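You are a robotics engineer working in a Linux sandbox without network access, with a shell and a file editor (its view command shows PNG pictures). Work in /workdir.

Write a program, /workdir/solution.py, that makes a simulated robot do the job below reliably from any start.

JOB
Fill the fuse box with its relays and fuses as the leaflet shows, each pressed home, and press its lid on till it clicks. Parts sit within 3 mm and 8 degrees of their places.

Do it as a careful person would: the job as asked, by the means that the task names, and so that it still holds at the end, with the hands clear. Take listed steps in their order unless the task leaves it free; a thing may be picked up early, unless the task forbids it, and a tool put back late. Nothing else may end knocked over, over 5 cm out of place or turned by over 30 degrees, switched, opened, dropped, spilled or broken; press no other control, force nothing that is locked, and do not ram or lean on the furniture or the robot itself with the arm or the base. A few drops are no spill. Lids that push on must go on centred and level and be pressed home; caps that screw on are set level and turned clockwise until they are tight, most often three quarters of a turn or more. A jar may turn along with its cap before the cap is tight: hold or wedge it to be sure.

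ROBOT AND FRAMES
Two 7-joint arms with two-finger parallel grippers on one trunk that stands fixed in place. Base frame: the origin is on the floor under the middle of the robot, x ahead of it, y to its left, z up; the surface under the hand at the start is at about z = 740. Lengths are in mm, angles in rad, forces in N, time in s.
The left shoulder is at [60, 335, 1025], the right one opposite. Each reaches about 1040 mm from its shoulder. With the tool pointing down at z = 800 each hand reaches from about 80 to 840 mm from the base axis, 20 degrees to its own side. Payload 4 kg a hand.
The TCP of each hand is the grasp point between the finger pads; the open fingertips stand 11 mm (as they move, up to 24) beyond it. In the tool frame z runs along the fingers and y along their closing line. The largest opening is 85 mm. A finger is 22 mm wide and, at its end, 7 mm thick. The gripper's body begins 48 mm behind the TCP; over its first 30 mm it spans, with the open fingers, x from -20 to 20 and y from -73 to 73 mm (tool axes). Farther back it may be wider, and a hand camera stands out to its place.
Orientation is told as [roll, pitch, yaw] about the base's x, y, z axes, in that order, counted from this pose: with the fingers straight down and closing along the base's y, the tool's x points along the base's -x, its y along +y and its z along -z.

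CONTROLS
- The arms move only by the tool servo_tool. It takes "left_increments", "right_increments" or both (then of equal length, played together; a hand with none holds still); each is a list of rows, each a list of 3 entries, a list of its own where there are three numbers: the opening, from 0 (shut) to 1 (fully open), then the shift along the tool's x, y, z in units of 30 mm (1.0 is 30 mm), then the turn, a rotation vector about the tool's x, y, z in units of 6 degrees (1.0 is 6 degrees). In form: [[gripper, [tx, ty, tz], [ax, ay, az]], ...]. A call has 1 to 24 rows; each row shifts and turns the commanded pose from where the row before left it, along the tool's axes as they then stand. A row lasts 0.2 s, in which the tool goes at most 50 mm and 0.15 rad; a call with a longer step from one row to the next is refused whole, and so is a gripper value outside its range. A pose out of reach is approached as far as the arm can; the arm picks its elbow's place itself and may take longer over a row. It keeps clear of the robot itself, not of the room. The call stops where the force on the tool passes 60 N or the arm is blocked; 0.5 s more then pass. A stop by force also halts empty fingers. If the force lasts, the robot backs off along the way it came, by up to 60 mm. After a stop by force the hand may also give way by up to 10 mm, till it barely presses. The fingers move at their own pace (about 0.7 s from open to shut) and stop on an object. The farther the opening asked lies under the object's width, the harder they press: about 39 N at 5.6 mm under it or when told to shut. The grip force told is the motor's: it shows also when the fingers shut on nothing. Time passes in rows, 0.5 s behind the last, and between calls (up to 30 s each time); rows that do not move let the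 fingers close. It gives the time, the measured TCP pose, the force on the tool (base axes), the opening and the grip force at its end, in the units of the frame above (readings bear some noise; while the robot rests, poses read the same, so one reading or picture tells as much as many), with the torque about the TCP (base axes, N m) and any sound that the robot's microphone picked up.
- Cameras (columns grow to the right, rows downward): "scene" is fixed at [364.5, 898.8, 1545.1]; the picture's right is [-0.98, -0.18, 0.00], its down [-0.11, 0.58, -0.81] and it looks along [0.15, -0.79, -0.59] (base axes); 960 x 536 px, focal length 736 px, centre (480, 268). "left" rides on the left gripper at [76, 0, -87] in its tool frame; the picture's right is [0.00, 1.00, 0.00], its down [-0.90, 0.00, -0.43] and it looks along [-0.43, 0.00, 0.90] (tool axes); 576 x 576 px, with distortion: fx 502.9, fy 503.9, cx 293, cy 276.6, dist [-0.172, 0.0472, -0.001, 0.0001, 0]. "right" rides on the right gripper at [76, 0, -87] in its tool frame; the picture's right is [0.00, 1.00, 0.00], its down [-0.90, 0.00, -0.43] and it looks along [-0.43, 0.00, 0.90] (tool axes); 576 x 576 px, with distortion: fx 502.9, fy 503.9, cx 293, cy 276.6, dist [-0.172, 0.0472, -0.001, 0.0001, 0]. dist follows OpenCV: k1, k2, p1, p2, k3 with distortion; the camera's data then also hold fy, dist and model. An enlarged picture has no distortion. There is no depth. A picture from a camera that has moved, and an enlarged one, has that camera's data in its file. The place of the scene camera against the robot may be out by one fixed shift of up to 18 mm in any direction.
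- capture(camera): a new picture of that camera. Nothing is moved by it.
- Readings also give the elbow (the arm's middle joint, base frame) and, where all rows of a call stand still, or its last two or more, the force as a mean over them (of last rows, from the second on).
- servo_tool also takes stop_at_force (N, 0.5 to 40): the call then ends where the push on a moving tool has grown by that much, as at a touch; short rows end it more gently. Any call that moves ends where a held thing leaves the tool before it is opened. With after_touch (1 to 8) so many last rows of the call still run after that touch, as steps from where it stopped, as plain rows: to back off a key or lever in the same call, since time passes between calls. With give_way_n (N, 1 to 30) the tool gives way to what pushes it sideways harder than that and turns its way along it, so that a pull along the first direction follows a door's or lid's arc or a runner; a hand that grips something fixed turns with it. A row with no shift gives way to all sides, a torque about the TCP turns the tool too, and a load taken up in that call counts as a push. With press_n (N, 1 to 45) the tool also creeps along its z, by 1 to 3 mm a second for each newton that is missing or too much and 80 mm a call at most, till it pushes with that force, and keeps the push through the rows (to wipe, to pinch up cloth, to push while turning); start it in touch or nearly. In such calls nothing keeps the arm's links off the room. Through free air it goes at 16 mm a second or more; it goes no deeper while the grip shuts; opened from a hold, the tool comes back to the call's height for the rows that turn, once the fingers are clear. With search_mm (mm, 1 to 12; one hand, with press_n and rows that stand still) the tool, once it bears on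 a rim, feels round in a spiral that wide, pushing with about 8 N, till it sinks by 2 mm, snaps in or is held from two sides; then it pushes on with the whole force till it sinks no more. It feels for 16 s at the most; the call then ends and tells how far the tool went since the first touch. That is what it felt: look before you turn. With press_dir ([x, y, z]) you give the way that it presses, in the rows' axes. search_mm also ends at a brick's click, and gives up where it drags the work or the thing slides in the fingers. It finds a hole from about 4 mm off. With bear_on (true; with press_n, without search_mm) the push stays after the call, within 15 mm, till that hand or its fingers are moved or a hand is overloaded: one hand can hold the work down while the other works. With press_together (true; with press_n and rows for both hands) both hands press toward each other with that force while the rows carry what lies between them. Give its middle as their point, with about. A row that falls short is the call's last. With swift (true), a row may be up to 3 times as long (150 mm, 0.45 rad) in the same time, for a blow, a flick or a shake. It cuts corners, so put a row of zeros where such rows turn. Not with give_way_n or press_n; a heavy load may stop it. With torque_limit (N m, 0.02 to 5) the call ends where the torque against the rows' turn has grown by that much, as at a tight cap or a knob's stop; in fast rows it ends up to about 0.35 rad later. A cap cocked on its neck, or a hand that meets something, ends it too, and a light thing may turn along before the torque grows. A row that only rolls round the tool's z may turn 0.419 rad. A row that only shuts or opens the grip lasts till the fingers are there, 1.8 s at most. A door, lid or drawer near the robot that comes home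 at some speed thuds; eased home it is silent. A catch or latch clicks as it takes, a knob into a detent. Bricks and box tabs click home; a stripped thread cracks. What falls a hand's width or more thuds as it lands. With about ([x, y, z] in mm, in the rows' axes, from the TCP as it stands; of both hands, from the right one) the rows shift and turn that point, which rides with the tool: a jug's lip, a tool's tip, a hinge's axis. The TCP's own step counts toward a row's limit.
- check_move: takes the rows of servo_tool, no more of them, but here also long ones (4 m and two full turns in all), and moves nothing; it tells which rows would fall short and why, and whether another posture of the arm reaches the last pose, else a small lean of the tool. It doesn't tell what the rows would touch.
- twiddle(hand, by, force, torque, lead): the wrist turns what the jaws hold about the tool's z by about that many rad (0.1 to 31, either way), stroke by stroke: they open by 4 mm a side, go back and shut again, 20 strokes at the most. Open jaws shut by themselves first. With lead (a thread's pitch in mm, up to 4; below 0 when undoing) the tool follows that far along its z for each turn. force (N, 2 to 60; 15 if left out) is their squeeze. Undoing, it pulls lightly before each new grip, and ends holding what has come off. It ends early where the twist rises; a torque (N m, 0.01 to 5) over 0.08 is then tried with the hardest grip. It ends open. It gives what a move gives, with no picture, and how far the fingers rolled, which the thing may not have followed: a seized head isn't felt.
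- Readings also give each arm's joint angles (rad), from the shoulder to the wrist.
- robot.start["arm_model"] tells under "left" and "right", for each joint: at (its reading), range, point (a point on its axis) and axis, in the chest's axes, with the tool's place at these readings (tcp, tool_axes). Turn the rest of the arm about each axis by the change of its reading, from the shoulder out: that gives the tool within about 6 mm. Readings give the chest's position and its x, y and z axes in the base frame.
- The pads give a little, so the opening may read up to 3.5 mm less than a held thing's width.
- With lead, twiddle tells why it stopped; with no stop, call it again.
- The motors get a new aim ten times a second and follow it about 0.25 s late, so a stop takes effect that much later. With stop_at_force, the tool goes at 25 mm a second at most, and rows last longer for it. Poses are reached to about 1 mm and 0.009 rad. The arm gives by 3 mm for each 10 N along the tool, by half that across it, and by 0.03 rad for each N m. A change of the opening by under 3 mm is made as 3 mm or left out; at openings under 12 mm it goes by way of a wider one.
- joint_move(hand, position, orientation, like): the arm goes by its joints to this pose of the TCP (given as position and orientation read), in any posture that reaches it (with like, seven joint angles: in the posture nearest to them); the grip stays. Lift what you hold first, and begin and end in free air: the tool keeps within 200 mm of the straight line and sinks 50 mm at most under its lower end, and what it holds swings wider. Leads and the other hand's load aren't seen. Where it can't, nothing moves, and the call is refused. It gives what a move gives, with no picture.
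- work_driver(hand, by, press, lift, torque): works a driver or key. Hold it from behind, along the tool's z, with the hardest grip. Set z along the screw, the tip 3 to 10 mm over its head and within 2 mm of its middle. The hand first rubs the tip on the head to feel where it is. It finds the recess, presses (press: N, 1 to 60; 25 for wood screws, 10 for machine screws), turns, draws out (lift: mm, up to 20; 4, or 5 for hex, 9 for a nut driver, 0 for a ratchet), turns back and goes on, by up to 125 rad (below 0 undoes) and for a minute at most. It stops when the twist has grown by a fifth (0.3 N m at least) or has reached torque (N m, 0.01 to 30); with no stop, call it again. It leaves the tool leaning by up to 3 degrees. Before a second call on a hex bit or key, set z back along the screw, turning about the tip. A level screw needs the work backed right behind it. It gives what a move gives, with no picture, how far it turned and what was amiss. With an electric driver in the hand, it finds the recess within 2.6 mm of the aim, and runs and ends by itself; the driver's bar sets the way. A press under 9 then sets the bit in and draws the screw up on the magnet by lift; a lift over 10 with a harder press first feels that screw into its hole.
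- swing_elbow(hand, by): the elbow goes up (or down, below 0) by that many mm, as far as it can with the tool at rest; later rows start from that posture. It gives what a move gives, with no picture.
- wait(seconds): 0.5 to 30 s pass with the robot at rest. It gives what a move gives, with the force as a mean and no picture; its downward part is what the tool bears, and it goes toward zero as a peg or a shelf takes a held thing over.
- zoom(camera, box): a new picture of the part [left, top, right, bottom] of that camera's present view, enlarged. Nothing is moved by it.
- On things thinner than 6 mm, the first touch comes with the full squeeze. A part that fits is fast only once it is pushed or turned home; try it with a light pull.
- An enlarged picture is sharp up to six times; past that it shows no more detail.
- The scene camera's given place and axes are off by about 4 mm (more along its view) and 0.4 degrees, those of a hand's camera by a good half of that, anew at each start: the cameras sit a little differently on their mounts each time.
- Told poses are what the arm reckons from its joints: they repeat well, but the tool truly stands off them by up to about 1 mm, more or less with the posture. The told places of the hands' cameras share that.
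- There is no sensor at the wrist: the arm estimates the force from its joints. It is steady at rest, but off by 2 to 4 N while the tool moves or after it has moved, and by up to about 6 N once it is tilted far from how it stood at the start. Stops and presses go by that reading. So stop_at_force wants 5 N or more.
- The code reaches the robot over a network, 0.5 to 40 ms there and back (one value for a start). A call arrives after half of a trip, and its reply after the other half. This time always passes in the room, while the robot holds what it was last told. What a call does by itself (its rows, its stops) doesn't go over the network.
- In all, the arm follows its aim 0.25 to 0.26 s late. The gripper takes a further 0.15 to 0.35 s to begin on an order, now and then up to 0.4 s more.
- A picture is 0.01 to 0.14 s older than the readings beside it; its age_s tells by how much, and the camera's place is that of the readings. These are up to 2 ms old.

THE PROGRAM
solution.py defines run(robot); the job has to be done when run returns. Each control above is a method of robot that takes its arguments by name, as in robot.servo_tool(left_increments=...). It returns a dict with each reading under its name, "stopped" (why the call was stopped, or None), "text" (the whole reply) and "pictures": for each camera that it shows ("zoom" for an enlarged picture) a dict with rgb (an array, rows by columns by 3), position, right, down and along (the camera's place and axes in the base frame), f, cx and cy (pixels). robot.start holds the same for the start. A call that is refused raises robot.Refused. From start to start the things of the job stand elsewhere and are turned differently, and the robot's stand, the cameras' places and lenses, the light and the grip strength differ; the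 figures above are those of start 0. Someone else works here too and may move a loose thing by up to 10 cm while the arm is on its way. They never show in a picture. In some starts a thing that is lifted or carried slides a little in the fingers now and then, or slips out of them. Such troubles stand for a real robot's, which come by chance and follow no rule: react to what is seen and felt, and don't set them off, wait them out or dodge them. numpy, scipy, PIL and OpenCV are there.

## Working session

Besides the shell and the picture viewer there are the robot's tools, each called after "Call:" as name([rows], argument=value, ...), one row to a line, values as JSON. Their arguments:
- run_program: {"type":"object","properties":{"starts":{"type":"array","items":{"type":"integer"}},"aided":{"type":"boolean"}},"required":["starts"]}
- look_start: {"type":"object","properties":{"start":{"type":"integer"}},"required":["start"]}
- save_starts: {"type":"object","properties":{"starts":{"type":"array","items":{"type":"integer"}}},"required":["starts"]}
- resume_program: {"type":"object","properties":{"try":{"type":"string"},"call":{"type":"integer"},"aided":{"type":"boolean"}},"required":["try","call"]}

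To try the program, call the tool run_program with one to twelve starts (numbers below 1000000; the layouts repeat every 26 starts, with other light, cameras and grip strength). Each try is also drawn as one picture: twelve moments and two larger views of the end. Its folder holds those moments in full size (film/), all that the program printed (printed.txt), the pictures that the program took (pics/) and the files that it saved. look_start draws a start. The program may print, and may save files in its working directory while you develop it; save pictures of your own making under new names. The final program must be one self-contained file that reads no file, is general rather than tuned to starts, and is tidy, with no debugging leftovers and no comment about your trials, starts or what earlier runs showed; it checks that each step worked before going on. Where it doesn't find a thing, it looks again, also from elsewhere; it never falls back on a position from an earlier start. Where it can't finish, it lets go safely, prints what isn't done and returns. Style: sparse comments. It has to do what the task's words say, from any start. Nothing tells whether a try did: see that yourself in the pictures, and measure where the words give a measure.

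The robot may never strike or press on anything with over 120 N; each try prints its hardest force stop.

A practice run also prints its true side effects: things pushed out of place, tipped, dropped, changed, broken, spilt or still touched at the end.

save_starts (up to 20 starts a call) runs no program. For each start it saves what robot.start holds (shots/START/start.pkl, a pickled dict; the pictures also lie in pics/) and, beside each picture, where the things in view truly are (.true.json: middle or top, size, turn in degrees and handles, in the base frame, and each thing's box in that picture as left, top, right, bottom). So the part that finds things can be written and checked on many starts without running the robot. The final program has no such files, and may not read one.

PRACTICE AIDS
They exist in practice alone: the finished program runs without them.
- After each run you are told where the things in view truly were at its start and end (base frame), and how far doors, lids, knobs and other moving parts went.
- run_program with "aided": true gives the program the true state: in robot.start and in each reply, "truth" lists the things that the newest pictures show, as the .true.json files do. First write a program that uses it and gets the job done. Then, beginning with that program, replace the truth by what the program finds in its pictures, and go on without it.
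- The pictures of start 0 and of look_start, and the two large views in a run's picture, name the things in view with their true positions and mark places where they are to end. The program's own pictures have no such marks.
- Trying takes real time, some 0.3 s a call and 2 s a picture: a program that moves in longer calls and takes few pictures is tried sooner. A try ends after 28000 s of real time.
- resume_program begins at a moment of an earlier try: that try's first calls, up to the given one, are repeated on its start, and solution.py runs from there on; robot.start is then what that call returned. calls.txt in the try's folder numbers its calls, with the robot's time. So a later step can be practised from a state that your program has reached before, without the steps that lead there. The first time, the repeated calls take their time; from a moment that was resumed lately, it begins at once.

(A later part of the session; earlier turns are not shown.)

```bash
cd /workdir; ls runs | tail -20; ls runs/051_start214 | head; cat runs/051_start214/printed.txt | tail -20; wc -l runs/051_start214/calls.txt; wc -l src/*.py
```

```text
050_start149
050_start150
050_start151
050_start152
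050_start153
050_start154
050_start155
050_start156
051_start208
051_start209
051_start210
051_start211
051_start212
051_start213
051_start214
051_start215
051_start216
051_start217
051_start218
051_start219
calls.txt
film
film.png
pics
printed.txt
solution.py
Not done: red small fuse, black lid
1670 runs/051_start214/calls.txt
   156 src/a_geometry.py
   250 src/b_arm.py
   110 src/c_view.py
   130 src/d_box.py
   316 src/e_parts.py
   277 src/f_scene.py
   245 src/g_plan.py
   605 src/h_job.py
  2089 total
```

```bash
cd /workdir; cat src/h_job.py
```

```text
# ---------------------------------------------------------------- the job

CRUISE = BOX_TOP + 85
TIME_LIMIT = 5000
# How well it is known how the part sits in the fingers.
SURE, UNSURE, ROUGH = range(3)
# Survey views: place in the kit's frame, azimuth, incline and distance.
SURVEY = {"right": [(0, 0, 0, 18.5, 190), (-90, -100, 0, 20, 350), (70, -80, 0, 28, 350), (30, -250, 0, 15, 340),
                    (0, 0, -90, 18.5, 190), (60, -140, 180, 3, 350), (60, 90, 180, 3, 340), (40, 70, 90, 25, 330),
                    (-90, 100, 90, 28, 340), (0, 0, 90, 30, 200)],
          "left": [(-110, 240, 0, 22, 350), (70, 250, 0, 30, 350), (0, 30, -30, 42, 270), (70, 290, 180, 5, 330),
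                   (-70, 210, 180, 18, 330), (60, 230, -80, 25, 330), (-100, 220, -80, 25, 330), (0, 30, -90, 30, 290),
                   (0, 30, -60, 30, 240)]}
# To search: the middles of the table's stretches, and the azimuths, inclines and distances of the views of each.
STRETCHES = np.array(list(itertools.product((350, 570, 780), range(-500, 421, 230))))
ROUND = ((0, 35, 330), (70, 28, 330), (180, 8, 330), (-70, 28, 330), (0, 12, 280))


def between_pads(tool, guess, slack):
    """A cost for poses of a held part that the pads would not allow."""
    closing = tool.R[:, 1]

    def penalty(p, R):
        misses = np.array([np.degrees(np.arccos(np.abs(closing @ R)[:, :2].max(1).clip(0, 1))) / 1.5,
                           (p - tool.p) @ closing / slack, np.linalg.norm(p - guess.p, axis=1) / 3])
        return 0.01 * np.sum(misses ** 2 / (1 + np.abs(misses)), 0)
    return penalty


class Job:
    def __init__(self, robot):
        self.rig = Rig(robot)
        self.arms = (self.rig.left, self.rig.right)
        self.scene = None
        self.holder = self.load = self.hold = None
        self.doubt = SURE

    def other(self, arm):
        return self.arms[arm is self.arms[0]]

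    # ---- moving

    def bodies(self, arm, tools):
        """The hand and its load, each as poses and blocks."""
        hand = tools, fingers(max(arm.width, arm.opening)) + HAND_BODY
        return [hand, (tools @ self.hold.tool.inverse(), self.load.kind.blocks)] if arm is self.holder else [hand]

    def room(self, arm, tools):
        other, rooms = self.other(arm), []
        for poses, shapes in self.bodies(arm, tools):
            rooms += [gap(blocks, shapes, pose.inverse() @ poses) for pose, blocks in self.bodies(other, other.pose)]
            rooms += [self.scene.room(poses, shapes, 0, self.load)] if self.scene else []
        return np.min(rooms, 0)

    def best_way(self, arm, goal):
        """Of several ways to a pose the first that is clear and that the joints allow: its flaw, poses and elbow swings."""
        def raised(pose):
            return arm.within_reach(pose + Z * max(level - pose.p[2], 0))

        def closeness(way):
            poses = stack([start] + arm.route(way + [goal], 12))
            room, span = self.room(arm, poses), arm.posture(poses.p, poses.R)[0]
            return max(min(room[0], room[-1], 14) - 1 - room.min(), 0) + max(span.max() - max(span[0], 726), 0) / 12

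        start, joints, aside = arm.pose, np.array(arm.read("joint angles")), [450, 200 * arm.side, 960]
        level = max(CRUISE, goal.p[2] + 4) if self.load and self.load.kind is LID else CRUISE
        ways = [[], [start.back(40), goal.back(40)]] if np.linalg.norm(goal.p - start.p) < 150 else []
        ways += [[raised(start), raised(goal)], [raised(start), raised(Pose(start.p, goal.R)), raised(goal)]]
        ways += [[raised(start.back(60)), Pose(aside, R), raised(goal.back(60))] for R in (goal.R, self.parking(arm).R, start.R)]
        best, allowed = (np.inf,), np.clip(arm.linkage.unease(joints[None])[0] + 0.1, 1, 1.5)
        for flaw, way in sorted(zip(map(closeness, ways), ways), key=lambda pair: pair[0]):
            if flaw < best[0]:
                poses = arm.route(way + [goal])
                unease, swings = arm.linkage.rehearse(joints, poses)
                best = min(best, (flaw + 5 * (unease > allowed) * unease, poses, swings), key=lambda plan: plan[0])
        return best

    def travel(self, arm, goal):
        for attempt in range(3):
            flaw, poses, swings = self.best_way(arm, goal)
            if flaw > 5 or attempt == 2:
                DEBUG("   change posture", arm.name, round(flaw, 1), arm.pose.p, goal.p, np.degrees(arm.read("joint angles")).round(), np.array(arm.posture(goal.p, goal.R)))
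                self.change_posture(arm, goal)
                flaw, poses, swings = self.best_way(arm, goal)
                DEBUG("     now", round(flaw, 1), arm.pose.p, np.degrees(arm.read("joint angles")).round())
            arrived = arm.glide(poses, swings)
            blocked = self.rig.state["stopped"]
            if not arrived: DEBUG("   travel stopped", arm.name, blocked, goal.p, arm.pose.p, np.array(arm.posture(goal.p, goal.R)), arm.read("joint angles"))
            self.check_load()
            if arrived or not blocked and np.linalg.norm(gap_between(arm.pose, goal) / np.repeat([6, 0.04], 3)) < 1:
                return
            if blocked:
                arm.move(arm.within_reach(arm.pose.back(25) + Z * 25))
        arm.missed.append(goal)
        raise Trouble(f"the {arm.name} hand does not get there")

    def change_posture(self, arm, goal):
        def high(pose):
            return arm.within_reach(Pose([np.clip(pose.p[0], 450, 520), pose.p[1], 970], pose.R))

        arm.move(arm.pose.back(40) + Z * 20, high(arm.pose))
        parking = self.parking(arm)
        any(arm.swing_to(pose) for pose in (high(goal), high(parking), high(Pose(arm.pose.p, parking.R)), parking + Z * 150))
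        self.check_load()

    @staticmethod
    def parking(arm):
        return Pose([380, 400 * arm.side, 930], spin(Z, -90 * arm.side) @ DOWN)

    def park(self, arm):
        if np.linalg.norm(arm.pose.p - self.parking(arm).p) > 20:
            self.travel(arm, self.parking(arm))

    def check_load(self):
        """Follows the held part, and tells when it has shifted in the fingers or gone from them."""
        if not self.holder:
            return
        arm, part = self.holder, self.load
        part.pose = arm.pose @ self.hold.tool.inverse()
        if not arm.holds or arm.emptied:
            self.holder = self.load = None
            part.lost = True
            raise Trouble(f"the {part} has slipped out of the fingers")
        if self.doubt < ROUGH and not self.grips(arm, self.hold):
            self.doubt = ROUGH
            raise Trouble(f"the {part} has turned in the fingers")

    @staticmethod
    def grips(arm, hold):
        return -3.6 < arm.width - hold.width < 1.5

    # ---- looking

    def look_from(self, arm, place, azimuth, incline, distance, rolls=(0, 45, -45, 90, -90, 180)):
        poses = stack([view_pose(place, azimuth, incline, distance, roll) for roll in rolls])
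        cost = effort(arm, poses) + np.abs(rolls) / 400 + NEVER * (self.room(arm, poses) < 20)
        if cost.min() >= NEVER:
            return []
        arm.opening = 85
        try:
            self.travel(arm, poses[cost.argmin()])
        except Trouble:
            return []
        return [arm.look()]

    def find_box(self):
        arm = self.rig.right
        self.park(self.rig.left)
        for place in (None, (620, -150), (620, 50), (620, -350), (480, -150)):
            for view in self.look_from(arm, np.r_[place, BOX_TOP], 0, 18, 360) if place else [arm.look()]:
                below = view.on_level(view.centre * [1, 0.8], BOX_TOP) if place else [620, -150, BOX_TOP]
                likeness, box = match_box(view, Pose(below), 200, range(-12, 13, 3))
                DEBUG("box", likeness, box.p)
                if likeness > 0.4:
                    return box
        raise Trouble("the fuse box is not in sight")

    def tour(self, kit):
        views = []
        for arm in self.arms[::-1]:
            self.park(self.other(arm))
            for k, (x, y, *way) in enumerate(SURVEY[arm.name]):
                rolled = {"rolls": (90, -90, -135)} if arm is self.rig.left and k == 8 else {}
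                views += self.look_from(arm, kit([x, y, -14]), *way, **rolled)
        return views

    def survey(self):
        kit = self.find_box()
        views = self.tour(kit)
        self.scene = Scene(calibrate(views, kit))
        self.scene.explore(views)

    def overhead(self, place):
        """The arm that best reaches over a place, and a pose for it there."""
        tools = Pose(place, spin(Z, range(0, 360, 30)) @ DOWN).back(25)
        costs = [effort(arm, tools) + degrees_between(tools.R, arm.pose.R) / 300 + np.linalg.norm(place - arm.shoulder) / 100
                 for arm in self.arms]
        which, yaw = np.unravel_index(np.argmin(costs), np.shape(costs))
        return self.arms[which], tools[yaw]

    def search(self, part):
        """Looks for a part stretch by stretch, beginning where it was last."""
        scene = self.scene
        last = part.pose.p if part.pose else scene.kit([-50, 180, 0])
        places = [last[:2]] + sorted(STRETCHES, key=lambda place: np.linalg.norm(place - last[:2]))
        for place in np.c_[places, [BOX_TOP - 30] * len(places)]:
            part.pose, arm = None, self.overhead(place)[0]
            self.park(self.other(arm))
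            home = np.degrees(np.arctan2(*(place - arm.shoulder)[1::-1]))
            views = [view for azimuth, *way in ROUND for view in self.look_from(arm, place, home + azimuth, *way)]
            for pose, match in scene.candidates(views, part, place):
                part.pose, part.match, part.lead, part.lost = pose, match, 0, False
                arm, final = self.overhead(pose.p)
                with suppress(Trouble):
                    return self.study(arm, part, final)
        part.pose = None
        raise Trouble(f"the {part} is not in sight")

    def close_looks(self, arm, part, final, way):
        """Two enlarged pictures of the part from different sides, ending near the pose that the hand is to take."""
        centre, arm.opening = part.pose.p, 85
        orbits = [(0, 0)] + list(itertools.product(range(0, 360, 45), (22, 42)))
        poses = stack([(final + way * rise).turned(spin(final.R @ spin(Z, azimuth) @ X, degrees), centre)
                       for rise in np.add((40, 65, 100), 110 * (part.kind is LID)) for azimuth, degrees in orbits])
        eyes = (poses @ CAMERA).p
        screens = [shape for shape, _ in self.scene.scenery(part)] + self.scene.others(part) + self.held_by(arm)
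        screens = [shape for shape in screens if shape.distance(centre) < 90]
        points = part.pose(part.kind.skin[::9])
        cost = (effort(arm, poses) + 3 * crowding(self.room(arm, poses) / 5) + np.linalg.norm(poses.p - final.p, axis=1) / 250
                + degrees_between(poses.R, final.R) / 100 + (angle(eyes - centre, Z) / 70) ** 4
                + [3 * hidden(eye, points, screens, 1.5).mean() for eye in eyes])
        rays = eyes - centre
        pairs = cost[:, None] + 1.3 * cost + 3 * (1 - angle(rays[:, None], rays) / 45).clip(0)
        if pairs.min() >= NEVER:
            raise Trouble(f"there is no close view of the {part}")
        views = []
        for k in np.unravel_index(pairs.argmin(), pairs.shape):
            self.travel(arm, poses[k])
            views.append(arm.look(centre, part.kind.radius * 1.3 + part.kind.pin_length + 8))
        return views

    def held_by(self, looker):
        return [shape.at(self.holder.pose) for shape in self.holder.hand()] if self.holder not in (None, looker) else []

    def study(self, arm, part, final):
        """Measures a lying part from close by."""
        scene, guess, enough = self.scene, part.pose, np.clip(part.match - 0.05, 0.36, 0.52)
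        self.park(self.other(arm))
        views = self.close_looks(arm, part, final, way_out(final))
        readings = scene.read(views, part)
        pose, match, lead = scene.settle(readings, part, guess)
        SHOW("study", readings, part, guess, pose, match, lead)
        if match < 0.55:
            part.lead = 0
            for other, _ in scene.candidates(views, part, guess.p, 30)[:1]:
                pose, match, lead = max((pose, match, lead), scene.settle(readings, part, other), key=lambda fit: fit[1])
                SHOW("restudy", readings, part, guess, pose, match, lead)
        if match < (enough if np.linalg.norm(pose.p - guess.p) > 1.5 else 0.38):
            part.lost = True
            raise Trouble(f"the {part} is no longer where it was")
        part.pose, part.match, part.lead = pose, match, lead

    def study_load(self, final):
        """The free hand measures the part that the other one holds."""
        part, looker = self.load, self.other(self.holder)
        views = self.close_looks(looker, part, final, -final.R[:, 2])
        self.check_load()
        readings = self.scene.read(views, part, self.held_by(looker))
        pose, match, lead = self.scene.refine(readings, part, part.pose, between_pads(self.holder.pose, part.pose, 1.2), 1.5)
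        SHOW("held", readings, part, part.pose, pose, match, lead)
        if match < 0.35:
            self.doubt = ROUGH
            raise Trouble(f"the {part} does not sit in the fingers as it should")
        part.pose, part.lead = pose, lead
        self.hold = settled(part.kind, pose.inverse() @ self.holder.pose)

    # ---- handling

    def choose(self, part, tries):
        """Plans how to pick a part up, and corrects the plan by a close look from there."""
        planner, shunned = Planner(self.scene, self.arms, part, 1 + 0.6 * len(tries)), partial(self.shunned, tries)
        pick = planner.pick(shunned)
        for _ in range(3):
            arm, planned = (pick.arm, part.pose @ pick.hold.tool) if pick.arm else self.overhead(part.pose.p)
            self.study(arm, part, planned)
            pick = planner.pick(lambda hand, tools: shunned(hand, tools) + (hand is not arm)
                                + degrees_between(tools.R, planned.R) / 200)
            if not pick.arm:
                raise Stuck(f"there is no room to take the {part}")
            if pick.arm is arm and degrees_between((part.pose @ pick.hold.tool).R, planned.R) < 50:
                break
        return pick

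    def pick_up(self, part, tries):
        pick = self.choose(part, tries)
        arm, final = pick.arm, part.pose @ pick.hold.tool
        way = way_out(final)
        DEBUG("  pick", arm.name, round(pick.cost, 1), "rough" * pick.rough, "w", pick.hold.width, "bite", pick.hold.bite.round(1), "spare", pick.spare, "tilt", angle(final.R[:, 2], -Z).round())
        tries.append((arm, final))
        self.park(self.other(arm))
        self.grasp(arm, part, final + way * -np.clip(4 - pick.hold.bite, 0, 1), way, pick, self.pinch)
        self.doubt = ROUGH if pick.rough or pick.hold.bite < 2.3 else SURE
        if not arm.move(arm.pose + 18 * way, step=4, stop_at_force=25) or not arm.holds:
            self.release(way)
< truncated lines 287-325 >
...ed))
        arm.move(arm.within_reach(final + 35 * way), step=12)
        raise Trouble(f"the fingers did not close on the {part}")

    def release(self, way, spare=3.5):
        arm, self.holder, self.load = self.holder, None, None
        arm.grip(max(arm.width + 2 * spare + 1, 12.5))
        arm.move(arm.pose + 15 * way, arm.within_reach(arm.pose + 45 * way), step=15)

    def meeting(self, taker, take):
        """Where the part is to be for both hands to get at it."""
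        giver, a, b = self.holder, self.hold.tool.R[:, 2], take.R[:, 2]
        upright = frame(-Z, -giver.side * Y) @ frame(a + b, a - b).T
        x, z, yaw, pitch, lean = np.array(list(itertools.product((410, 460), (835, 870, 910), range(-40, 41, 20), (-15, 0, 15, 30),
                                                                 (-15, 0, 15))), float).T
        poses = Pose(np.c_[x, 0 * x, z], spin(Z, yaw) @ spin(Y, -pitch) @ spin(X, lean) @ upright)
        cost = (x + z) / 200 + (yaw / 60) ** 2 + (pitch / 40) ** 2 + (lean / 40) ** 2
        for arm, tools in ((giver, poses @ self.hold.tool), (taker, poses @ take), (taker, poses @ take.back(50))):
            cost += 2 * effort(arm, tools) + crowding(self.scene.room(tools, fingers(60) + HAND_BODY, 0, self.load) / 10)
        if cost.min() >= NEVER:
            self.doubt = ROUGH
            raise Trouble("the hands cannot meet")
        return poses[cost.argmin()]

    def present(self, take):
        """Shows the part to the free hand, which comes at it from the side given."""
        holder, looker = self.holder, self.other(self.holder)
        goal = self.meeting(looker, take) @ self.hold.tool
        far, askew = np.linalg.norm(goal.p - holder.pose.p), degrees_between(goal.R, holder.pose.R)
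        if far > 5 or askew > 3:
            if np.linalg.norm(looker.pose.p - goal.p) < 150:
                looker.move(looker.pose.back(60))
            if far > 100 or askew > 45:
                self.park(looker)
            self.travel(holder, goal)
        self.study_load(self.load.pose @ take)

    def hand_over(self, planner):
        giver, taker, part = self.holder, self.other(self.holder), self.load

        def awkward(tool):
            final = part.pose @ tool
            return min(effort(taker, final), 1.5) + degrees_between(final.R, taker.pose.R) / 200

        take = planner.next_hold(giver, self.hold)[1]
        for _ in range(3):
            self.present(take.tool)
            cost, take = planner.next_hold(giver, self.hold, awkward)
            if cost > planner.DETOUR:
                return
            final = part.pose @ take.tool
            if effort(taker, final) < 1.3 and degrees_between(final.R, taker.pose.R) < 70:
                break
        else:
            self.doubt = ROUGH
            raise Trouble(f"the other hand cannot get at the {part}")
        DEBUG("  hand over to", taker.name, round(cost, 1), "w", take.width, "bite", take.bite.round(1), "giver bite", self.hold.bite.round(1))
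        given = self.hold
        relative = (given.tool.inverse() @ take.tool)[None]
        spare = next((s for s in (6, 4.5) if gap(given.hand(0), take.hand(s), relative) > 1.5), 3.5)
        self.doubt += 1
        self.grasp(taker, part, final, -final.R[:, 2], Pick(cost, taker, take, spare))
        self.doubt = SURE
        giver.grip(given.opening(3.5))
        giver.move(giver.pose.back(15), giver.pose.back(60), step=15)
        self.check_load()

    def put_down(self):
        """Lays the part on a free spot of the table that both hands reach."""
        arm, part, scene = self.holder, self.load, self.scene
        self.park(self.other(arm))
        self.check_load()
        level = levelling(part.pose.R)
        level = np.eye(3) if self.doubt == ROUGH or angle(level @ arm.pose.R[:, 2], -Z) > 40 else level
        level = swing(arm.pose.R[:, 2], -Z) if angle(level @ arm.pose.R[:, 2], -Z) > 51 else level
        x, y, yaw = np.array(list(itertools.product(range(340, 461, 20), range(-160, 161, 20), range(0, 360, 30))), float).T
        R = spin(Z, yaw) @ level @ part.pose.R
        lowest = min((part.kind.skin @ R[0, 2]).min(), min((b.corners() @ R[0, 2]).min() for b in
                                                           (f.at(self.hold.tool) for f in fingers(arm.width))))
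        poses = Pose(np.c_[x, y, 0 * x + scene.kit.p[2] + TABLE_LEVEL - lowest], R)
        apart = np.min([shape.distance(poses.p) for shape in scene.others(part) + [BOARD.at(scene.kit)]], 0)
        tools = poses @ self.hold.tool
        cost = (effort(arm, tools) + (max(75, part.kind.radius + 15) - apart).clip(0) / 10 + np.hypot(x - 420, y - 40) / 300
                + 0.5 * R[:, 1, 2] + degrees_between(tools.R, arm.pose.R) / 400)
        goal = tools[cost.argmin()]
        DEBUG("  put down", goal.p, apart[cost.argmin()].round())
        self.travel(arm, goal + Z * 25)
        arm.move(goal, step=3, stop_at_force=6)
        self.check_load()
        self.release(Z, 6)
        part.lead, part.match = 0, 1

    def measure_box(self, arm):
        scene = self.scene
        screens = [shape.grown(1) for part in scene.parts + [scene.lid] if part.pose for shape in part.blocks()]
        view = arm.look()
        stayed, slid = (fit_edges([view], MARK_EDGES, guess, [1.2, 1.2, 0.8, 0.002, 0.002, 0.008], (2, 1.4, 0.9), screens)
                        for guess in (scene.box, match_box(view, scene.box, 18, (-3, -1.5, 0, 1.5, 3))[1]))
        box, share = slid if slid[1] > stayed[1] + 0.12 else stayed
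        DEBUG("   box", (scene.kit.inverse() @ box).p, turn_of(scene.kit.R.T @ box.R) * 1e3, round(share, 2))
        if share > 0.12:
            scene.follow(box)

    def measure_lid(self, arm):
        """The hand's own camera finds the label of the lid that it holds."""
        lid = self.scene.lid
        pose, share = fit_edges([arm.look()], LID_EDGES, lid.pose, [3, 3, 0.7, 0.01, 0.01, 0.02], (6, 3, 1.5, 1))
        DEBUG("   lid in hand", (lid.pose.inverse() @ pose).p, turn_of(lid.pose.R.T @ pose.R) * 1e3, round(share, 2))
        if share > 0.2:
            lid.pose = pose
            self.hold = Hold(pose.inverse() @ arm.pose, self.hold.width, self.hold.bite)

    def measure_load(self, arm):
        """The hand's own camera checks on the part that it holds."""
        part = self.load
        readings = self.scene.read([arm.look(part.pose.p, part.kind.radius * 1.3 + part.kind.pin_length + 8)], part)
        pose, match, lead = self.scene.refine(readings, part, part.pose, between_pads(arm.pose, part.pose, 0.6), 1.5, np.eye(3)[None])
        SHOW("own", readings, part, part.pose, pose, match, lead) if match else 0
        if match > 0.42:
            self.hold = Hold(pose.inverse() @ arm.pose, self.hold.width, self.hold.bite)

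    def insert(self, planner):
        arm, part, scene = self.holder, self.load, self.scene
        way, depth = planner.best_seat(arm, self.hold), part.kind.pin_length + part.kind.sunk
        if arm.opening:
            arm.grip(0)
        self.park(self.other(arm))
        self.travel(arm, scene.seats(part)[way] @ self.hold.tool + Z * HOVER)
        if part is scene.lid:
            self.measure_lid(arm)
        else:
            self.measure_box(arm)
            self.measure_load(arm)
        seat = scene.seats(part)[way]
        home = seat @ self.hold.tool
        arm.move(home + Z * (depth + 14), step=8)
        arm.move(home + Z * (depth + 4), step=4)
        self.rig.heard = False
        DEBUG("   over", (arm.pose.p - home.p) @ home.R, turn_of(arm.pose.R @ home.R.T) * 1e3, "tilt", angle(home.R[:, 2], -Z).round(), "bite", self.hold.bite.round(1), "grip", arm.read("grip_force"))
        arm.move(home, step=1.5, stop_at_force=8)
        touch, rim = arm.pose, home.p[2] + (part.kind.pin_length or depth)
        DEBUG("   touch", round(arm.pose.p[2] - home.p[2], 1), "of", depth, arm.read("ft_force"), self.rig.heard)
        self.check_load()
        if (touch.p[2] > rim - 3 or part.kind is SMALL) and not self.rig.heard:
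            found = arm.feel_in(16)
            DEBUG("   search", round(arm.pose.p[2] - home.p[2], 1), arm.read("ft_force"), (arm.pose.p - home.p) * [1, 1, 0] @ home.R, str(self.rig.state["stopped"])[29:70], self.rig.heard, self.rig.state["time"])
            if not found and not self.rig.heard and arm.pose.p[2] < rim - 2.5:
                arm.move(Pose(np.r_[touch.p[:2], arm.pose.p[2]], touch.R), step=2)
        entered = arm.pose.p[2] < rim - 2.5
        if entered and not self.rig.heard:
            arm.push(arm.pose.p[2] - home.p[2] + 16, 30)
            DEBUG("   push", round(arm.pose.p[2] - home.p[2], 1), (arm.pose.p - home.p) * [1, 1, 0] @ home.R, arm.read("ft_force"), self.rig.heard)
        if entered or self.rig.heard:
            self.release(Z, 2.5)
            part.pose, part.seated = seat, self.rig.heard and part is not scene.lid
            return part.seated or self.press(part)
        arm.move(arm.within_reach(arm.pose + Z * HOVER), step=8)
        self.doubt, part.lead = self.doubt + 1, 0
        self.check_load()
        raise Trouble(f"the {part} did not go in")

    def press(self, part):
        """Presses a part that stands in its place home with the shut fingertips."""
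        head = part.pose(Z * max(b.corners()[:, 2].max() for b in part.kind.blocks))
        tools = Pose(head, spin(Z, range(0, 360, 90)) @ part.pose.R @ DOWN).back(tip_reach(0))
        costs = [effort(arm, tools) + degrees_between(tools.R, arm.pose.R) / 300 + np.linalg.norm(arm.pose.p - head) / 300
                 for arm in self.arms]
        which, yaw = np.unravel_index(np.argmin(costs), np.shape(costs))
        arm, home = self.arms[which], tools[yaw]
        self.park(self.other(arm))
        arm.opening = 0
        self.travel(arm, home + Z * 35)
        arm.grip(0)
        arm.move(home + Z * 14, step=6)
        arm.move(home + Z * -3, step=1.5, stop_at_force=7)
        DEBUG("   press from", round(arm.pose.p[2] - home.p[2], 1), arm.name, bool(self.rig.state["stopped"]), self.rig.heard)
        if arm.pose.p[2] - home.p[2] < part.kind.pin_length + part.kind.sunk - 1:
            arm.push(arm.pose.p[2] - home.p[2] + 18, 38)
        DEBUG("   pressed", round(arm.pose.p[2] - home.p[2], 1), arm.read("ft_force"), (arm.pose.p - home.p)[:2], self.rig.heard)
        pins_in = arm.pose.p[2] - home.p[2] < 0.7 * part.kind.pin_length
        arm.move(home + Z * 45, step=15)
        part.seated = self.rig.heard
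        if not part.seated:
            part.pose, part.lead = part.pose + 4 * Z, 0.1 * pins_in
            raise Trouble(f"the {part} does not click")

    def advance(self, part, tries):
        """Takes the next step with a part."""
        if not self.holder:
            if part.lost or not part.pose:
                self.search(part)
            return self.pick_up(part, tries)
        self.check_load()
        if self.doubt >= ROUGH:
            return self.put_down()
        planner = Planner(self.scene, self.arms, part)
        onward, take = planner.next_hold(self.holder, self.hold)
        if self.doubt and onward < NEVER:
            self.present(take.tool)
            onward = planner.next_hold(self.holder, self.hold)[0]
        costs = [planner.DETOUR, planner.seating_cost(self.holder, self.hold[None])[0], onward]
        DEBUG("  costs", np.round(costs, 1), "doubt", self.doubt)
        (self.put_down, partial(self.insert, planner), partial(self.hand_over, planner))[np.argmin(costs)]()

    def let_go(self):
        """Leaves the hands empty; at the last the part is set down right where it is."""
        for _ in range(3):
            with suppress(Trouble):
                return self.holder and self.put_down()
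            self.doubt = ROUGH
        if arm := self.holder:
            arm.move(arm.pose + Z * (BOX_TOP + TABLE_LEVEL - arm.pose.p[2]), step=4, stop_at_force=6)
            self.load.pose, self.load.lost = arm.pose @ self.hold.tool.inverse(), True
            self.release(Z, 6)

    def clear_way(self, part):
        """Takes the nearest loose part that can be taken away from beside this one."""
        loose = [other for other in self.scene.parts if other.pose and other is not part and not other.seated]
        for other in sorted(loose, key=lambda other: np.linalg.norm(other.pose.p - part.pose.p)):
            if np.linalg.norm(other.pose.p - part.pose.p) < 70 and Planner(self.scene, self.arms, other).pick().arm:
                DEBUG("  clearing", other)
                self.pick_up(other, [])
                return self.put_down()
        raise Stuck(f"there is no room to take the {part}")

    def install(self, part):
        tries, setbacks, hemmed_in = [], 0, False
        for _ in range(30):
            if part.seated or setbacks > 7 or self.rig.state["time"] > TIME_LIMIT:
                break
            try:
                if self.load not in (None, part):
                    self.put_down()
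                elif hemmed_in:
                    hemmed_in = False
                    self.clear_way(part)
                else:
                    self.advance(part, tries)
            except (Trouble, ValueError) as trouble:
                DEBUG("  TROUBLE", trouble, self.rig.state["time"], "" if isinstance(trouble, Trouble) else "BUG " + __import__("traceback").format_exc())
                setbacks, hemmed_in = setbacks + (1 if part.pose else 8), isinstance(trouble, Stuck)
        self.let_go()

    def fill(self):
        """Goes through the leaflet's steps in their order, the easiest part of each step first."""
        for kind, attempt in itertools.product((CUBE, SLIM, LARGE, SMALL), range(3)):
            todo = [part for part in self.scene.parts if part.kind is kind and not part.seated]
            while todo:
                costs = []
                for part in todo:
                    costs.append(Planner(self.scene, self.arms, part).pick().cost if part.pose else 50)
                    if costs[-1] < 4.5:
                        break
                part = todo.pop(np.argmin(costs))
                DEBUG(part, part.pose and part.pose.p, "t", self.rig.state["time"])
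                if attempt == 2 and part.pose and not part.felt:
                    self.scene.dismiss(part)
                self.install(part)

    def work(self):
        self.survey()
        self.fill()
        if all(part.seated for part in self.scene.parts):
            DEBUG("lid", "t", self.rig.state["time"])
            for _ in range(2):
                self.install(self.scene.lid)
        for arm in self.arms:
            self.park(arm)


def run(robot):
    job = Job(robot)
    try:
        job.work()
    except Exception as trouble:
        print(f"Stopped: {trouble}.")
        with suppress(Exception):
            job.let_go()
    undone = [str(part) for part in job.scene.parts + [job.scene.lid] if not part.seated] if job.scene else ["everything"]
    if undone:
        print("Not done:", ", ".join(undone))
```

```bash
cd /workdir; sed -n 280,330p src/h_job.py; cat src/b_arm.py
```

```text
        DEBUG("  pick", arm.name, round(pick.cost, 1), "rough" * pick.rough, "w", pick.hold.width, "bite", pick.hold.bite.round(1), "spare", pick.spare, "tilt", angle(final.R[:, 2], -Z).round())
        tries.append((arm, final))
        self.park(self.other(arm))
        self.grasp(arm, part, final + way * -np.clip(4 - pick.hold.bite, 0, 1), way, pick, self.pinch)
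        self.doubt = ROUGH if pick.rough or pick.hold.bite < 2.3 else SURE
        if not arm.move(arm.pose + 18 * way, step=4, stop_at_force=25) or not arm.holds:
            self.release(way)
            raise Trouble(f"the {part} does not come along")
        arm.move(arm.within_reach(arm.pose + Z * 35))
        self.check_load()

    @staticmethod
    def shunned(tries, arm, tools):
        """A cost for holds like those that have failed."""
        return sum(nearness(tools, pose, 4, 20) for hand, pose in tries if hand is arm)

    @staticmethod
    def pinch(part, pick):
        """Closes the more gently the less the pads bite on, as a hard squeeze would shoot the part out."""
        arm, hold = pick.arm, pick.hold
        firm = hold.width < 7 or hold.bite > 4.5 and not pick.rough
        arm.grip(0 if firm else max(hold.width - max(0.06 * hold.bite * part.kind.radius, 1.3), 0))
        while arm.opening > max(hold.width - (12 if pick.rough else 2), 0) and not arm.holds:
            arm.grip(max(arm.opening - 3.2, 0))

    def grasp(self, arm, part, final, way, pick, close=None):
        """Closes a hand on the part; where it does not grip, the hand draws back."""
        hold = pick.hold
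        arm.opening = hold.opening(pick.spare)
        self.travel(arm, final + 32 * way)
        arm.grip(arm.opening)
        depth = np.clip(np.max((part.pose(part.kind.skin) - final.p) @ way) + tip_reach(arm.opening) + 3, 8, 28)
        arm.move(final + depth * way, step=6)
        before = arm.pose.p - final.p - depth * way
        arm.move(final, step=4, stop_at_force=8)
        reached, force, stopped = arm.pose, arm.read("ft_force"), self.rig.state["stopped"]
        if np.linalg.norm(reached.p - final.p) < max(2.4, 1.5 + 0.2 * hold.bite):
            close(part, pick) if close else arm.grip(0)
            DEBUG("   grasp", "off", before @ final.R, (reached.p - final.p) @ final.R, (arm.pose.p - final.p) @ final.R, "F", force, arm.read("ft_force"), "width", arm.width, "of", hold.width, "asked", round(arm.opening, 1), "grip", arm.read("grip_force"), bool(stopped))
            if arm.holds and (pick.rough or self.grips(arm, hold)):
                tool = part.pose.inverse() @ reached
                self.holder, self.load, arm.emptied, part.felt = arm, part, False, True
                self.hold = Hold(tool, hold.width, hold.bite) if pick.rough else settled(part.kind, tool)
                return
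            arm.grip(hold.opening(pick.spare))
        DEBUG("   grasp failed", "off", before @ final.R, (reached.p - final.p) @ final.R, "F", force, bool(stopped))
        arm.move(arm.within_reach(final + 35 * way), step=12)
        raise Trouble(f"the fingers did not close on the {part}")

    def release(self, way, spare=3.5):
        arm, self.holder, self.load = self.holder, None, None


# ---------------------------------------------------------------- arms

UPPER_ARM, FOREARM, HAND = 420.8, 314.3, 309.4
CAMERA = Pose([76, 0, -87], frame([-0.43, 0, 0.903], Y))


class Trouble(Exception):
    """A step did not work."""


class Stuck(Trouble):
    """The fingers cannot get at a part."""


def tip_reach(opening):
    return np.sqrt(57.15 ** 2 - (opening / 2 - 5.5) ** 2) - 33.15


def fingers(opening):
    """Pad, backing, knuckle and link of each finger, in the tool frame."""
    tip, gap = tip_reach(opening), opening / 2
    shapes = [(11, gap, gap + 7.5, tip - 37.5, tip), (7.5, gap + 7.5, gap + 14.5, tip - 40, tip - 6),
              (15, gap, gap + 34, tip - 60, tip - 41), (18, max(gap - 14, 0), 73, -80, tip - 50)]
    return [block((-x, x), (side * y0, side * y1), (z0, z1)) for x, y0, y1, z0, z1 in shapes for side in (-1, 1)]


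PALM = block((-18, 18), (-40, 40), (-90, -50))
HAND_BODY = [block((-20, 20), (-43, 43), (-100, -48)), block((-46, 46), (-46, 46), (-310, -100)),
             block((20, 100), (-21, 21), (-118, -82)), block((-56, -20), (-22, 22), (-122, -82)),
             block((35, 83), (-48, 48), (-172, -134))]


class Linkage:
    """An arm's joints, to rehearse its moves with: left to itself it turns them as little as it can."""

    def __init__(self, model, chest, side):
        self.side, self.at, self.axes = side, np.array(model["at"]), unit(model["axis"])
        self.points, (self.low, self.high) = np.array(model["point"]) + chest, np.array(model["range"]).T
        self.tool = Pose(np.add(model["tcp"], chest), Rotation.from_matrix(np.transpose(model["tool_axes"])).as_matrix())

    def place(self, joints):
        """For rows of joint angles: the tool's poses, the Jacobians and the joints' places."""
        turns = turn(((joints - self.at).T[..., None] * self.axes[:, None]).reshape(-1, 3)).reshape(7, -1, 3, 3)
        p, R, axes, points = 0, np.eye(3), [], []
        for axis, point, own in zip(self.axes, self.points, turns):
            p, R = p + R @ point, R @ own
            axes.append(R @ axis)
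            points.append(p + 0 * axes[-1])
            p = p - R @ point
        tools, axes, points = Pose(p, R) @ self.tool, np.stack(axes, 1), np.stack(points, 1)
        return tools, np.dstack([np.cross(axes, tools.p[:, None] - points) / 1000, axes]), points

    def follow(self, joints, goal):
        tools, jacobians, _ = self.place(joints)
        miss = np.c_[(goal.p - tools.p) / 1000, turn_of(goal.R @ tools.R.transpose(0, 2, 1))]
        step = jacobians @ np.linalg.solve(jacobians.transpose(0, 2, 1) @ jacobians + 1e-4 * np.eye(6), miss[..., None])
        return np.clip(joints + step[..., 0].clip(-0.5, 0.5), self.low, self.high)

    def elbow(self, joints):
        """The elbow's places, and by how many degrees it is swung outward from its highest."""
        _, shoulder, _, elbow, _, wrist, _ = self.place(joints)[2].transpose(1, 0, 2)
        out = unit(np.cross(Z, wrist - shoulder)) * self.side
        up = np.cross(unit(wrist - shoulder), out) * self.side
        return elbow, np.degrees(np.arctan2(np.sum((elbow - shoulder) * out, 1), np.sum((elbow - shoulder) * up, 1)))

    def unease(self, joints):
        """0 for an easy posture, 1 at a joint's stop, with the wrist straight or with the elbow far out or far in."""
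        (elbow, swivel), free = self.elbow(joints), np.minimum(joints - self.low, self.high - joints).min(1)
        return np.max([(0.35 - free) / 0.31, (0.5 - joints[:, 5]) / 0.4, (self.side * elbow[:, 1] - 520) / 110,
                       (swivel - 45) / 60, np.minimum((22 - swivel) / 30, 0.6 - swivel / 150),
                       3 - np.hypot(elbow[:, 0] - 60, elbow[:, 1]) / 100], 0).clip(0, 2)

    def swings(self, joints):
        """The postures that a swing of the elbow can lead to, and how far it rises for each."""
        tool, (elbow, swivel) = self.place(joints[None])[0][0], self.elbow(joints[None])
        aims = np.array([14, 32, 50] if swivel[0] > 0 else [-10, -30])
        swung = np.tile(joints, (len(aims), 1))
        for _ in range(9):
            idle, now = np.linalg.svd(self.place(swung)[1])[0][..., -1], self.elbow(swung)[1]
            rate = (self.elbow(swung + 0.01 * idle)[1] - now) / 0.01
            swung = self.follow(swung + idle * np.clip((aims - now) / (rate + 1e-9), -0.3, 0.3)[:, None], tool)
        rises = self.elbow(swung)[0][:, 2] - elbow[0, 2]
        return swung[np.abs(rises) > 12], rises[np.abs(rises) > 12]

    def rehearse(self, joints, poses, swinging=False):
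        """The worst unease on the way through the poses, and where and how far the elbow is best swung for that."""
        plans, postures, costs, worst = [{}], np.array([joints]), np.zeros(1), np.zeros(1)
        for k, pose in enumerate(poses):
            best = costs.argmin()
            for posture, rise in zip(*self.swings(postures[best])) if swinging and k % 5 == 0 else ():
                plans.append({**plans[best], k: rise})
                postures, costs, worst = np.vstack([postures, posture]), np.r_[costs, costs[best] + 1], np.r_[worst, worst[best]]
            postures = self.follow(self.follow(postures, pose), pose)
            unease = self.unease(postures)
            costs, worst = costs + unease ** 4 * (1 + 6 * (k == len(poses) - 1)), np.maximum(worst, unease)
        if costs[0] > 1.3 and not swinging:
            return self.rehearse(joints, poses, True)
        return worst[costs.argmin()], plans[costs.argmin()]


class Arm:
    def __init__(self, rig, name):
        self.rig, self.name = rig, name
        self.side = 1 if name == "left" else -1
        self.shoulder = np.array([60.0, 335.0 * self.side, 1025.0])
        self.linkage = Linkage(rig.state["arm_model"][name], rig.state["chest position"], self.side)
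        self.aim, self.opening, self.emptied, self.missed = self.pose, 85.0, False, []
        self.mount_error, self.cast = np.zeros(6), np.ones(3, np.float32)

    def read(self, what):
        return self.rig.state[f"{self.name}_{what}"]

    @property
    def pose(self):
        return Pose(self.read("position"), Rotation.from_euler("xyz", self.read("orientation")).as_matrix() @ DOWN)

    @property
    def width(self):
        return self.read("width")

    @property
    def holds(self):
        return self.width > 1 and self.read("grip_force") > 1

    def hand(self):
        return fingers(self.width) + HAND_BODY

    def posture(self, p, R):
        """With the elbow in its usual place: the span from shoulder to wrist and the wrist's twist, bend and roll."""
        z = R[..., 2]
        line = p - HAND * z - self.shoulder
        span, along = np.linalg.norm(line, axis=-1), unit(line)
        foot = np.minimum((UPPER_ARM ** 2 - FOREARM ** 2 + span ** 2) / (2 * span), UPPER_ARM - 1)
        out = unit(np.cross(np.cross(along, [0, 0.6 * self.side, 1]), along))
        forearm = line - along * foot[..., None] - out * np.sqrt(UPPER_ARM ** 2 - foot ** 2)[..., None]
        hinge = unit(np.cross(forearm, z))
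        roll = np.arctan2(-np.sum(hinge * R[..., 0], -1), -np.sum(hinge * R[..., 1], -1))
        return span, angle(hinge, np.cross(out, along)), angle(forearm, z), roll

    def strain(self, p, R):
        """0 for an easy pose, 1 and more for one out of reach."""
        span, twist, bend, roll = self.posture(p, R)
        before_chest = (p - HAND * R[..., 2]) @ [1, 0.55 * self.side, 0]
        return np.clip(np.max([(span - 690) / 36, (340 - span) / 60, (twist - 110) / 50, (bend - 98) / 14, (34 - bend) / 18,
                               (np.abs(roll) - 2.5) / 0.45, (320 - before_chest) / 130], 0), 0, None)

    def within_reach(self, pose):
        wrist = pose.back(HAND).p - self.shoulder
        return pose + unit(wrist * [1, 1, 0]) * min(712 - np.linalg.norm(wrist), 0)

    def route(self, goals, step=45):
        """Poses from here through the goals, rolling the way round that the wrist allows."""
        poses, wrist = [self.pose], self.side * self.read("joint angles")[6]
        for goal in goals:
            start = poses[-1]
            lean = turn_of(swing(start.R[:, 2], goal.R[:, 2]))
            roll = turn_of((turn(lean) @ start.R).T @ goal.R)[2]

            def between(count):
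                t = np.arange(1, count + 1) / count
                return Pose(start.p + np.outer(t, goal.p - start.p), turn(np.outer(t, lean)) @ start.R @ turn(np.outer(t * roll, Z)))

            wrist = np.unwrap(np.r_[wrist, self.posture(between(30).p, between(30).R)[3]])[-1]
            if abs(wrist) > np.pi + 0.1:
                roll, wrist = roll - 2 * np.pi * np.sign(wrist), wrist - 2 * np.pi * np.sign(wrist)
            count = int(max(np.linalg.norm(goal.p - start.p) / step, np.hypot(np.linalg.norm(lean), roll) / 0.14)) + 1
            poses += list(between(count))
        return poses[1:]

    def play(self, poses, **options):
        """Runs the hand through poses from where it was last aimed; tells whether it got to the end."""
        steps = [a.inverse() @ b for a, b in zip([self.aim] + poses, poses)]
        rows = [[float(self.opening / 85), (s.p / 30).tolist(), (turn_of(s.R) / np.radians(6)).tolist()] for s in steps]
        self.aim = poses[-1]
        for first in range(0, len(rows), 24):
            state = self.rig.call("servo_tool", **{f"{self.name}_increments": rows[first:first + 24]}, **options)
            self.emptied |= "left the tool" in str(state["stopped"])
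            if state["stopped"] or any("out of reach" in key for key in state):
                self.aim = self.pose
                return False
        return True

    def move(self, *goals, step=45, **options):
        self.aim = self.pose
        return self.play(self.route(goals, step) + [goals[-1]] * (1 + (step > 20)), **options)

    def glide(self, poses, swings):
        """Runs the hand through poses, swinging the elbow before some of them."""
        self.aim, cuts = self.pose, sorted({0, *swings})
        for first, last in zip(cuts, cuts[1:] + [None]):
            if first in swings and self.rig.call("swing_elbow", hand=self.name, by=float(swings[first]))["stopped"]:
                return False
            if not self.play((poses + poses[-1:] * 2)[first:last]):
                return False
        return True

    def push(self, distance, force):
        """Pushes straight down till the force is reached, then takes the push off again."""
        way = unit(0.3 * self.pose.R[:, 2] - Z)  # the arm gives more along the tool than across it
        if self.move(self.pose + way * distance, step=2, stop_at_force=force):
            self.play([self.pose])

    def feel_in(self, force):
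        """Feels about under a downward push; tells whether the held thing has found a way in."""
        self.play([self.aim] * 2, press_n=force, search_mm=4, press_dir=(self.aim.R.T @ -Z).tolist())
        return "sank" in str(self.rig.state["stopped"])

    def swing_to(self, pose):
        """Goes by the joints, into the usual posture; tells whether there was a way."""
        _, _, bend, roll = self.posture(pose.p, pose.R)
        try:
            self.rig.call("joint_move", hand=self.name, position=pose.p.tolist(),
                          orientation=Rotation.from_matrix(pose.R @ DOWN).as_euler("xyz").tolist(),
                          like=[-0.5, 0.65, -1.1, 1.45, 0.5, float(np.radians(bend)), float(self.side * roll)])
        except Trouble:
            return False
        return True

    def grip(self, opening):
        self.opening = opening
        self.play([self.aim])

    def look(self, point=None, radius=None):
        """A picture from this hand's camera, enlarged about a point if one is given."""
        box = [0, 0, 576, 576]
        if point is not None:
            v = (self.pose @ CAMERA).inverse()(point)
            xy = v[:2] / v[2]
            half = np.clip(503 * radius / v[2], 48, 288)
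            centre = np.clip([293, 277] + 503 * xy * (1 - 0.16 * xy @ xy), half, 576 - half)
            box = [*(centre - half), *(centre + half)]
        reply = self.rig.robot.zoom(camera=self.name, box=[float(b) for b in box])
        return View(reply["pictures"]["zoom"], self)


class Rig:
    def __init__(self, robot):
        self.robot, self.state = robot, robot.start
        self.left, self.right = Arm(self, "left"), Arm(self, "right")
        self.heard = False

    def call(self, control, **arguments):
        try:
            self.state = getattr(self.robot, control)(**arguments)
        except self.robot.Refused as refusal:
            raise Trouble(f"{control} was refused: {refusal}") from refusal
        self.heard |= any(sound in str(self.state.get("heard")) for sound in ("snap", "click"))
        return self.state
```

```bash
cd /workdir; head -c 1500 runs/051_start214/calls.txt; echo; grep -n -i "snap\|thud\|stopped\|leav" runs/051_start214/calls.txt | cut -c1-200 | head -60; ls runs/051_start214/pics | wc -l
```

```text
1 2.7 s servo_tool
2 5.7 s swing_elbow
3 11.0 s servo_tool
4 12.4 s servo_tool
5 12.4 s zoom
6 15.3 s servo_tool
7 15.3 s zoom
8 17.9 s servo_tool
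9 17.9 s zoom
10 19.5 s servo_tool
11 19.6 s zoom
12 22.1 s servo_tool
13 22.1 s zoom
14 24.9 s servo_tool
15 24.9 s zoom
16 26.9 s swing_elbow
17 30.7 s servo_tool
18 30.7 s zoom
19 33.2 s servo_tool
20 33.3 s zoom
21 35.7 s servo_tool
22 35.7 s zoom
23 37.8 s servo_tool
24 37.9 s zoom
25 40.0 s servo_tool
26 40.1 s zoom
27 43.2 s servo_tool
28 48.6 s servo_tool
29 52.0 s servo_tool
30 52.0 s zoom
31 53.8 s servo_tool
32 53.8 s zoom
33 56.1 s servo_tool
34 56.2 s zoom
35 61.5 s servo_tool
36 63.5 s servo_tool
37 63.5 s zoom
38 65.0 s servo_tool
39 65.1 s zoom
40 67.6 s servo_tool
41 67.7 s zoom
42 69.8 s servo_tool
43 69.8 s zoom
44 72.6 s servo_tool
45 72.6 s zoom
46 74.3 s servo_tool
47 76.7 s swing_elbow
48 81.7 s servo_tool
49 81.7 s zoom
50 116.3 s servo_tool
51 118.4 s swing_elbow
52 122.0 s servo_tool
53 127.2 s servo_tool
54 127.2 s zoom
55 129.8 s servo_tool
56 129.8 s zoom
57 132.8 s servo_tool
58 133.5 s servo_tool
59 135.0 s servo_tool
60 136.5 s servo_tool
61 137.7 s servo_tool
62 139.4 s servo_tool
63 140.5 s servo_tool
64 145.8 s servo_tool
65 150.6 s servo_tool
66 153.1 s swing_elbow
67 157.2 s servo_tool
68 157.3 s zoom
69 159.5 s servo_tool
70 159.5 s zoom
71 161.7 s servo_tool
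72 162.4 s servo_tool
73 164.0 s servo_tool
74 165.5 s servo_tool
75 166.8 s servo_tool
76 168.2 s servo_tool
77 169.8 s servo_tool
78 17
832
```

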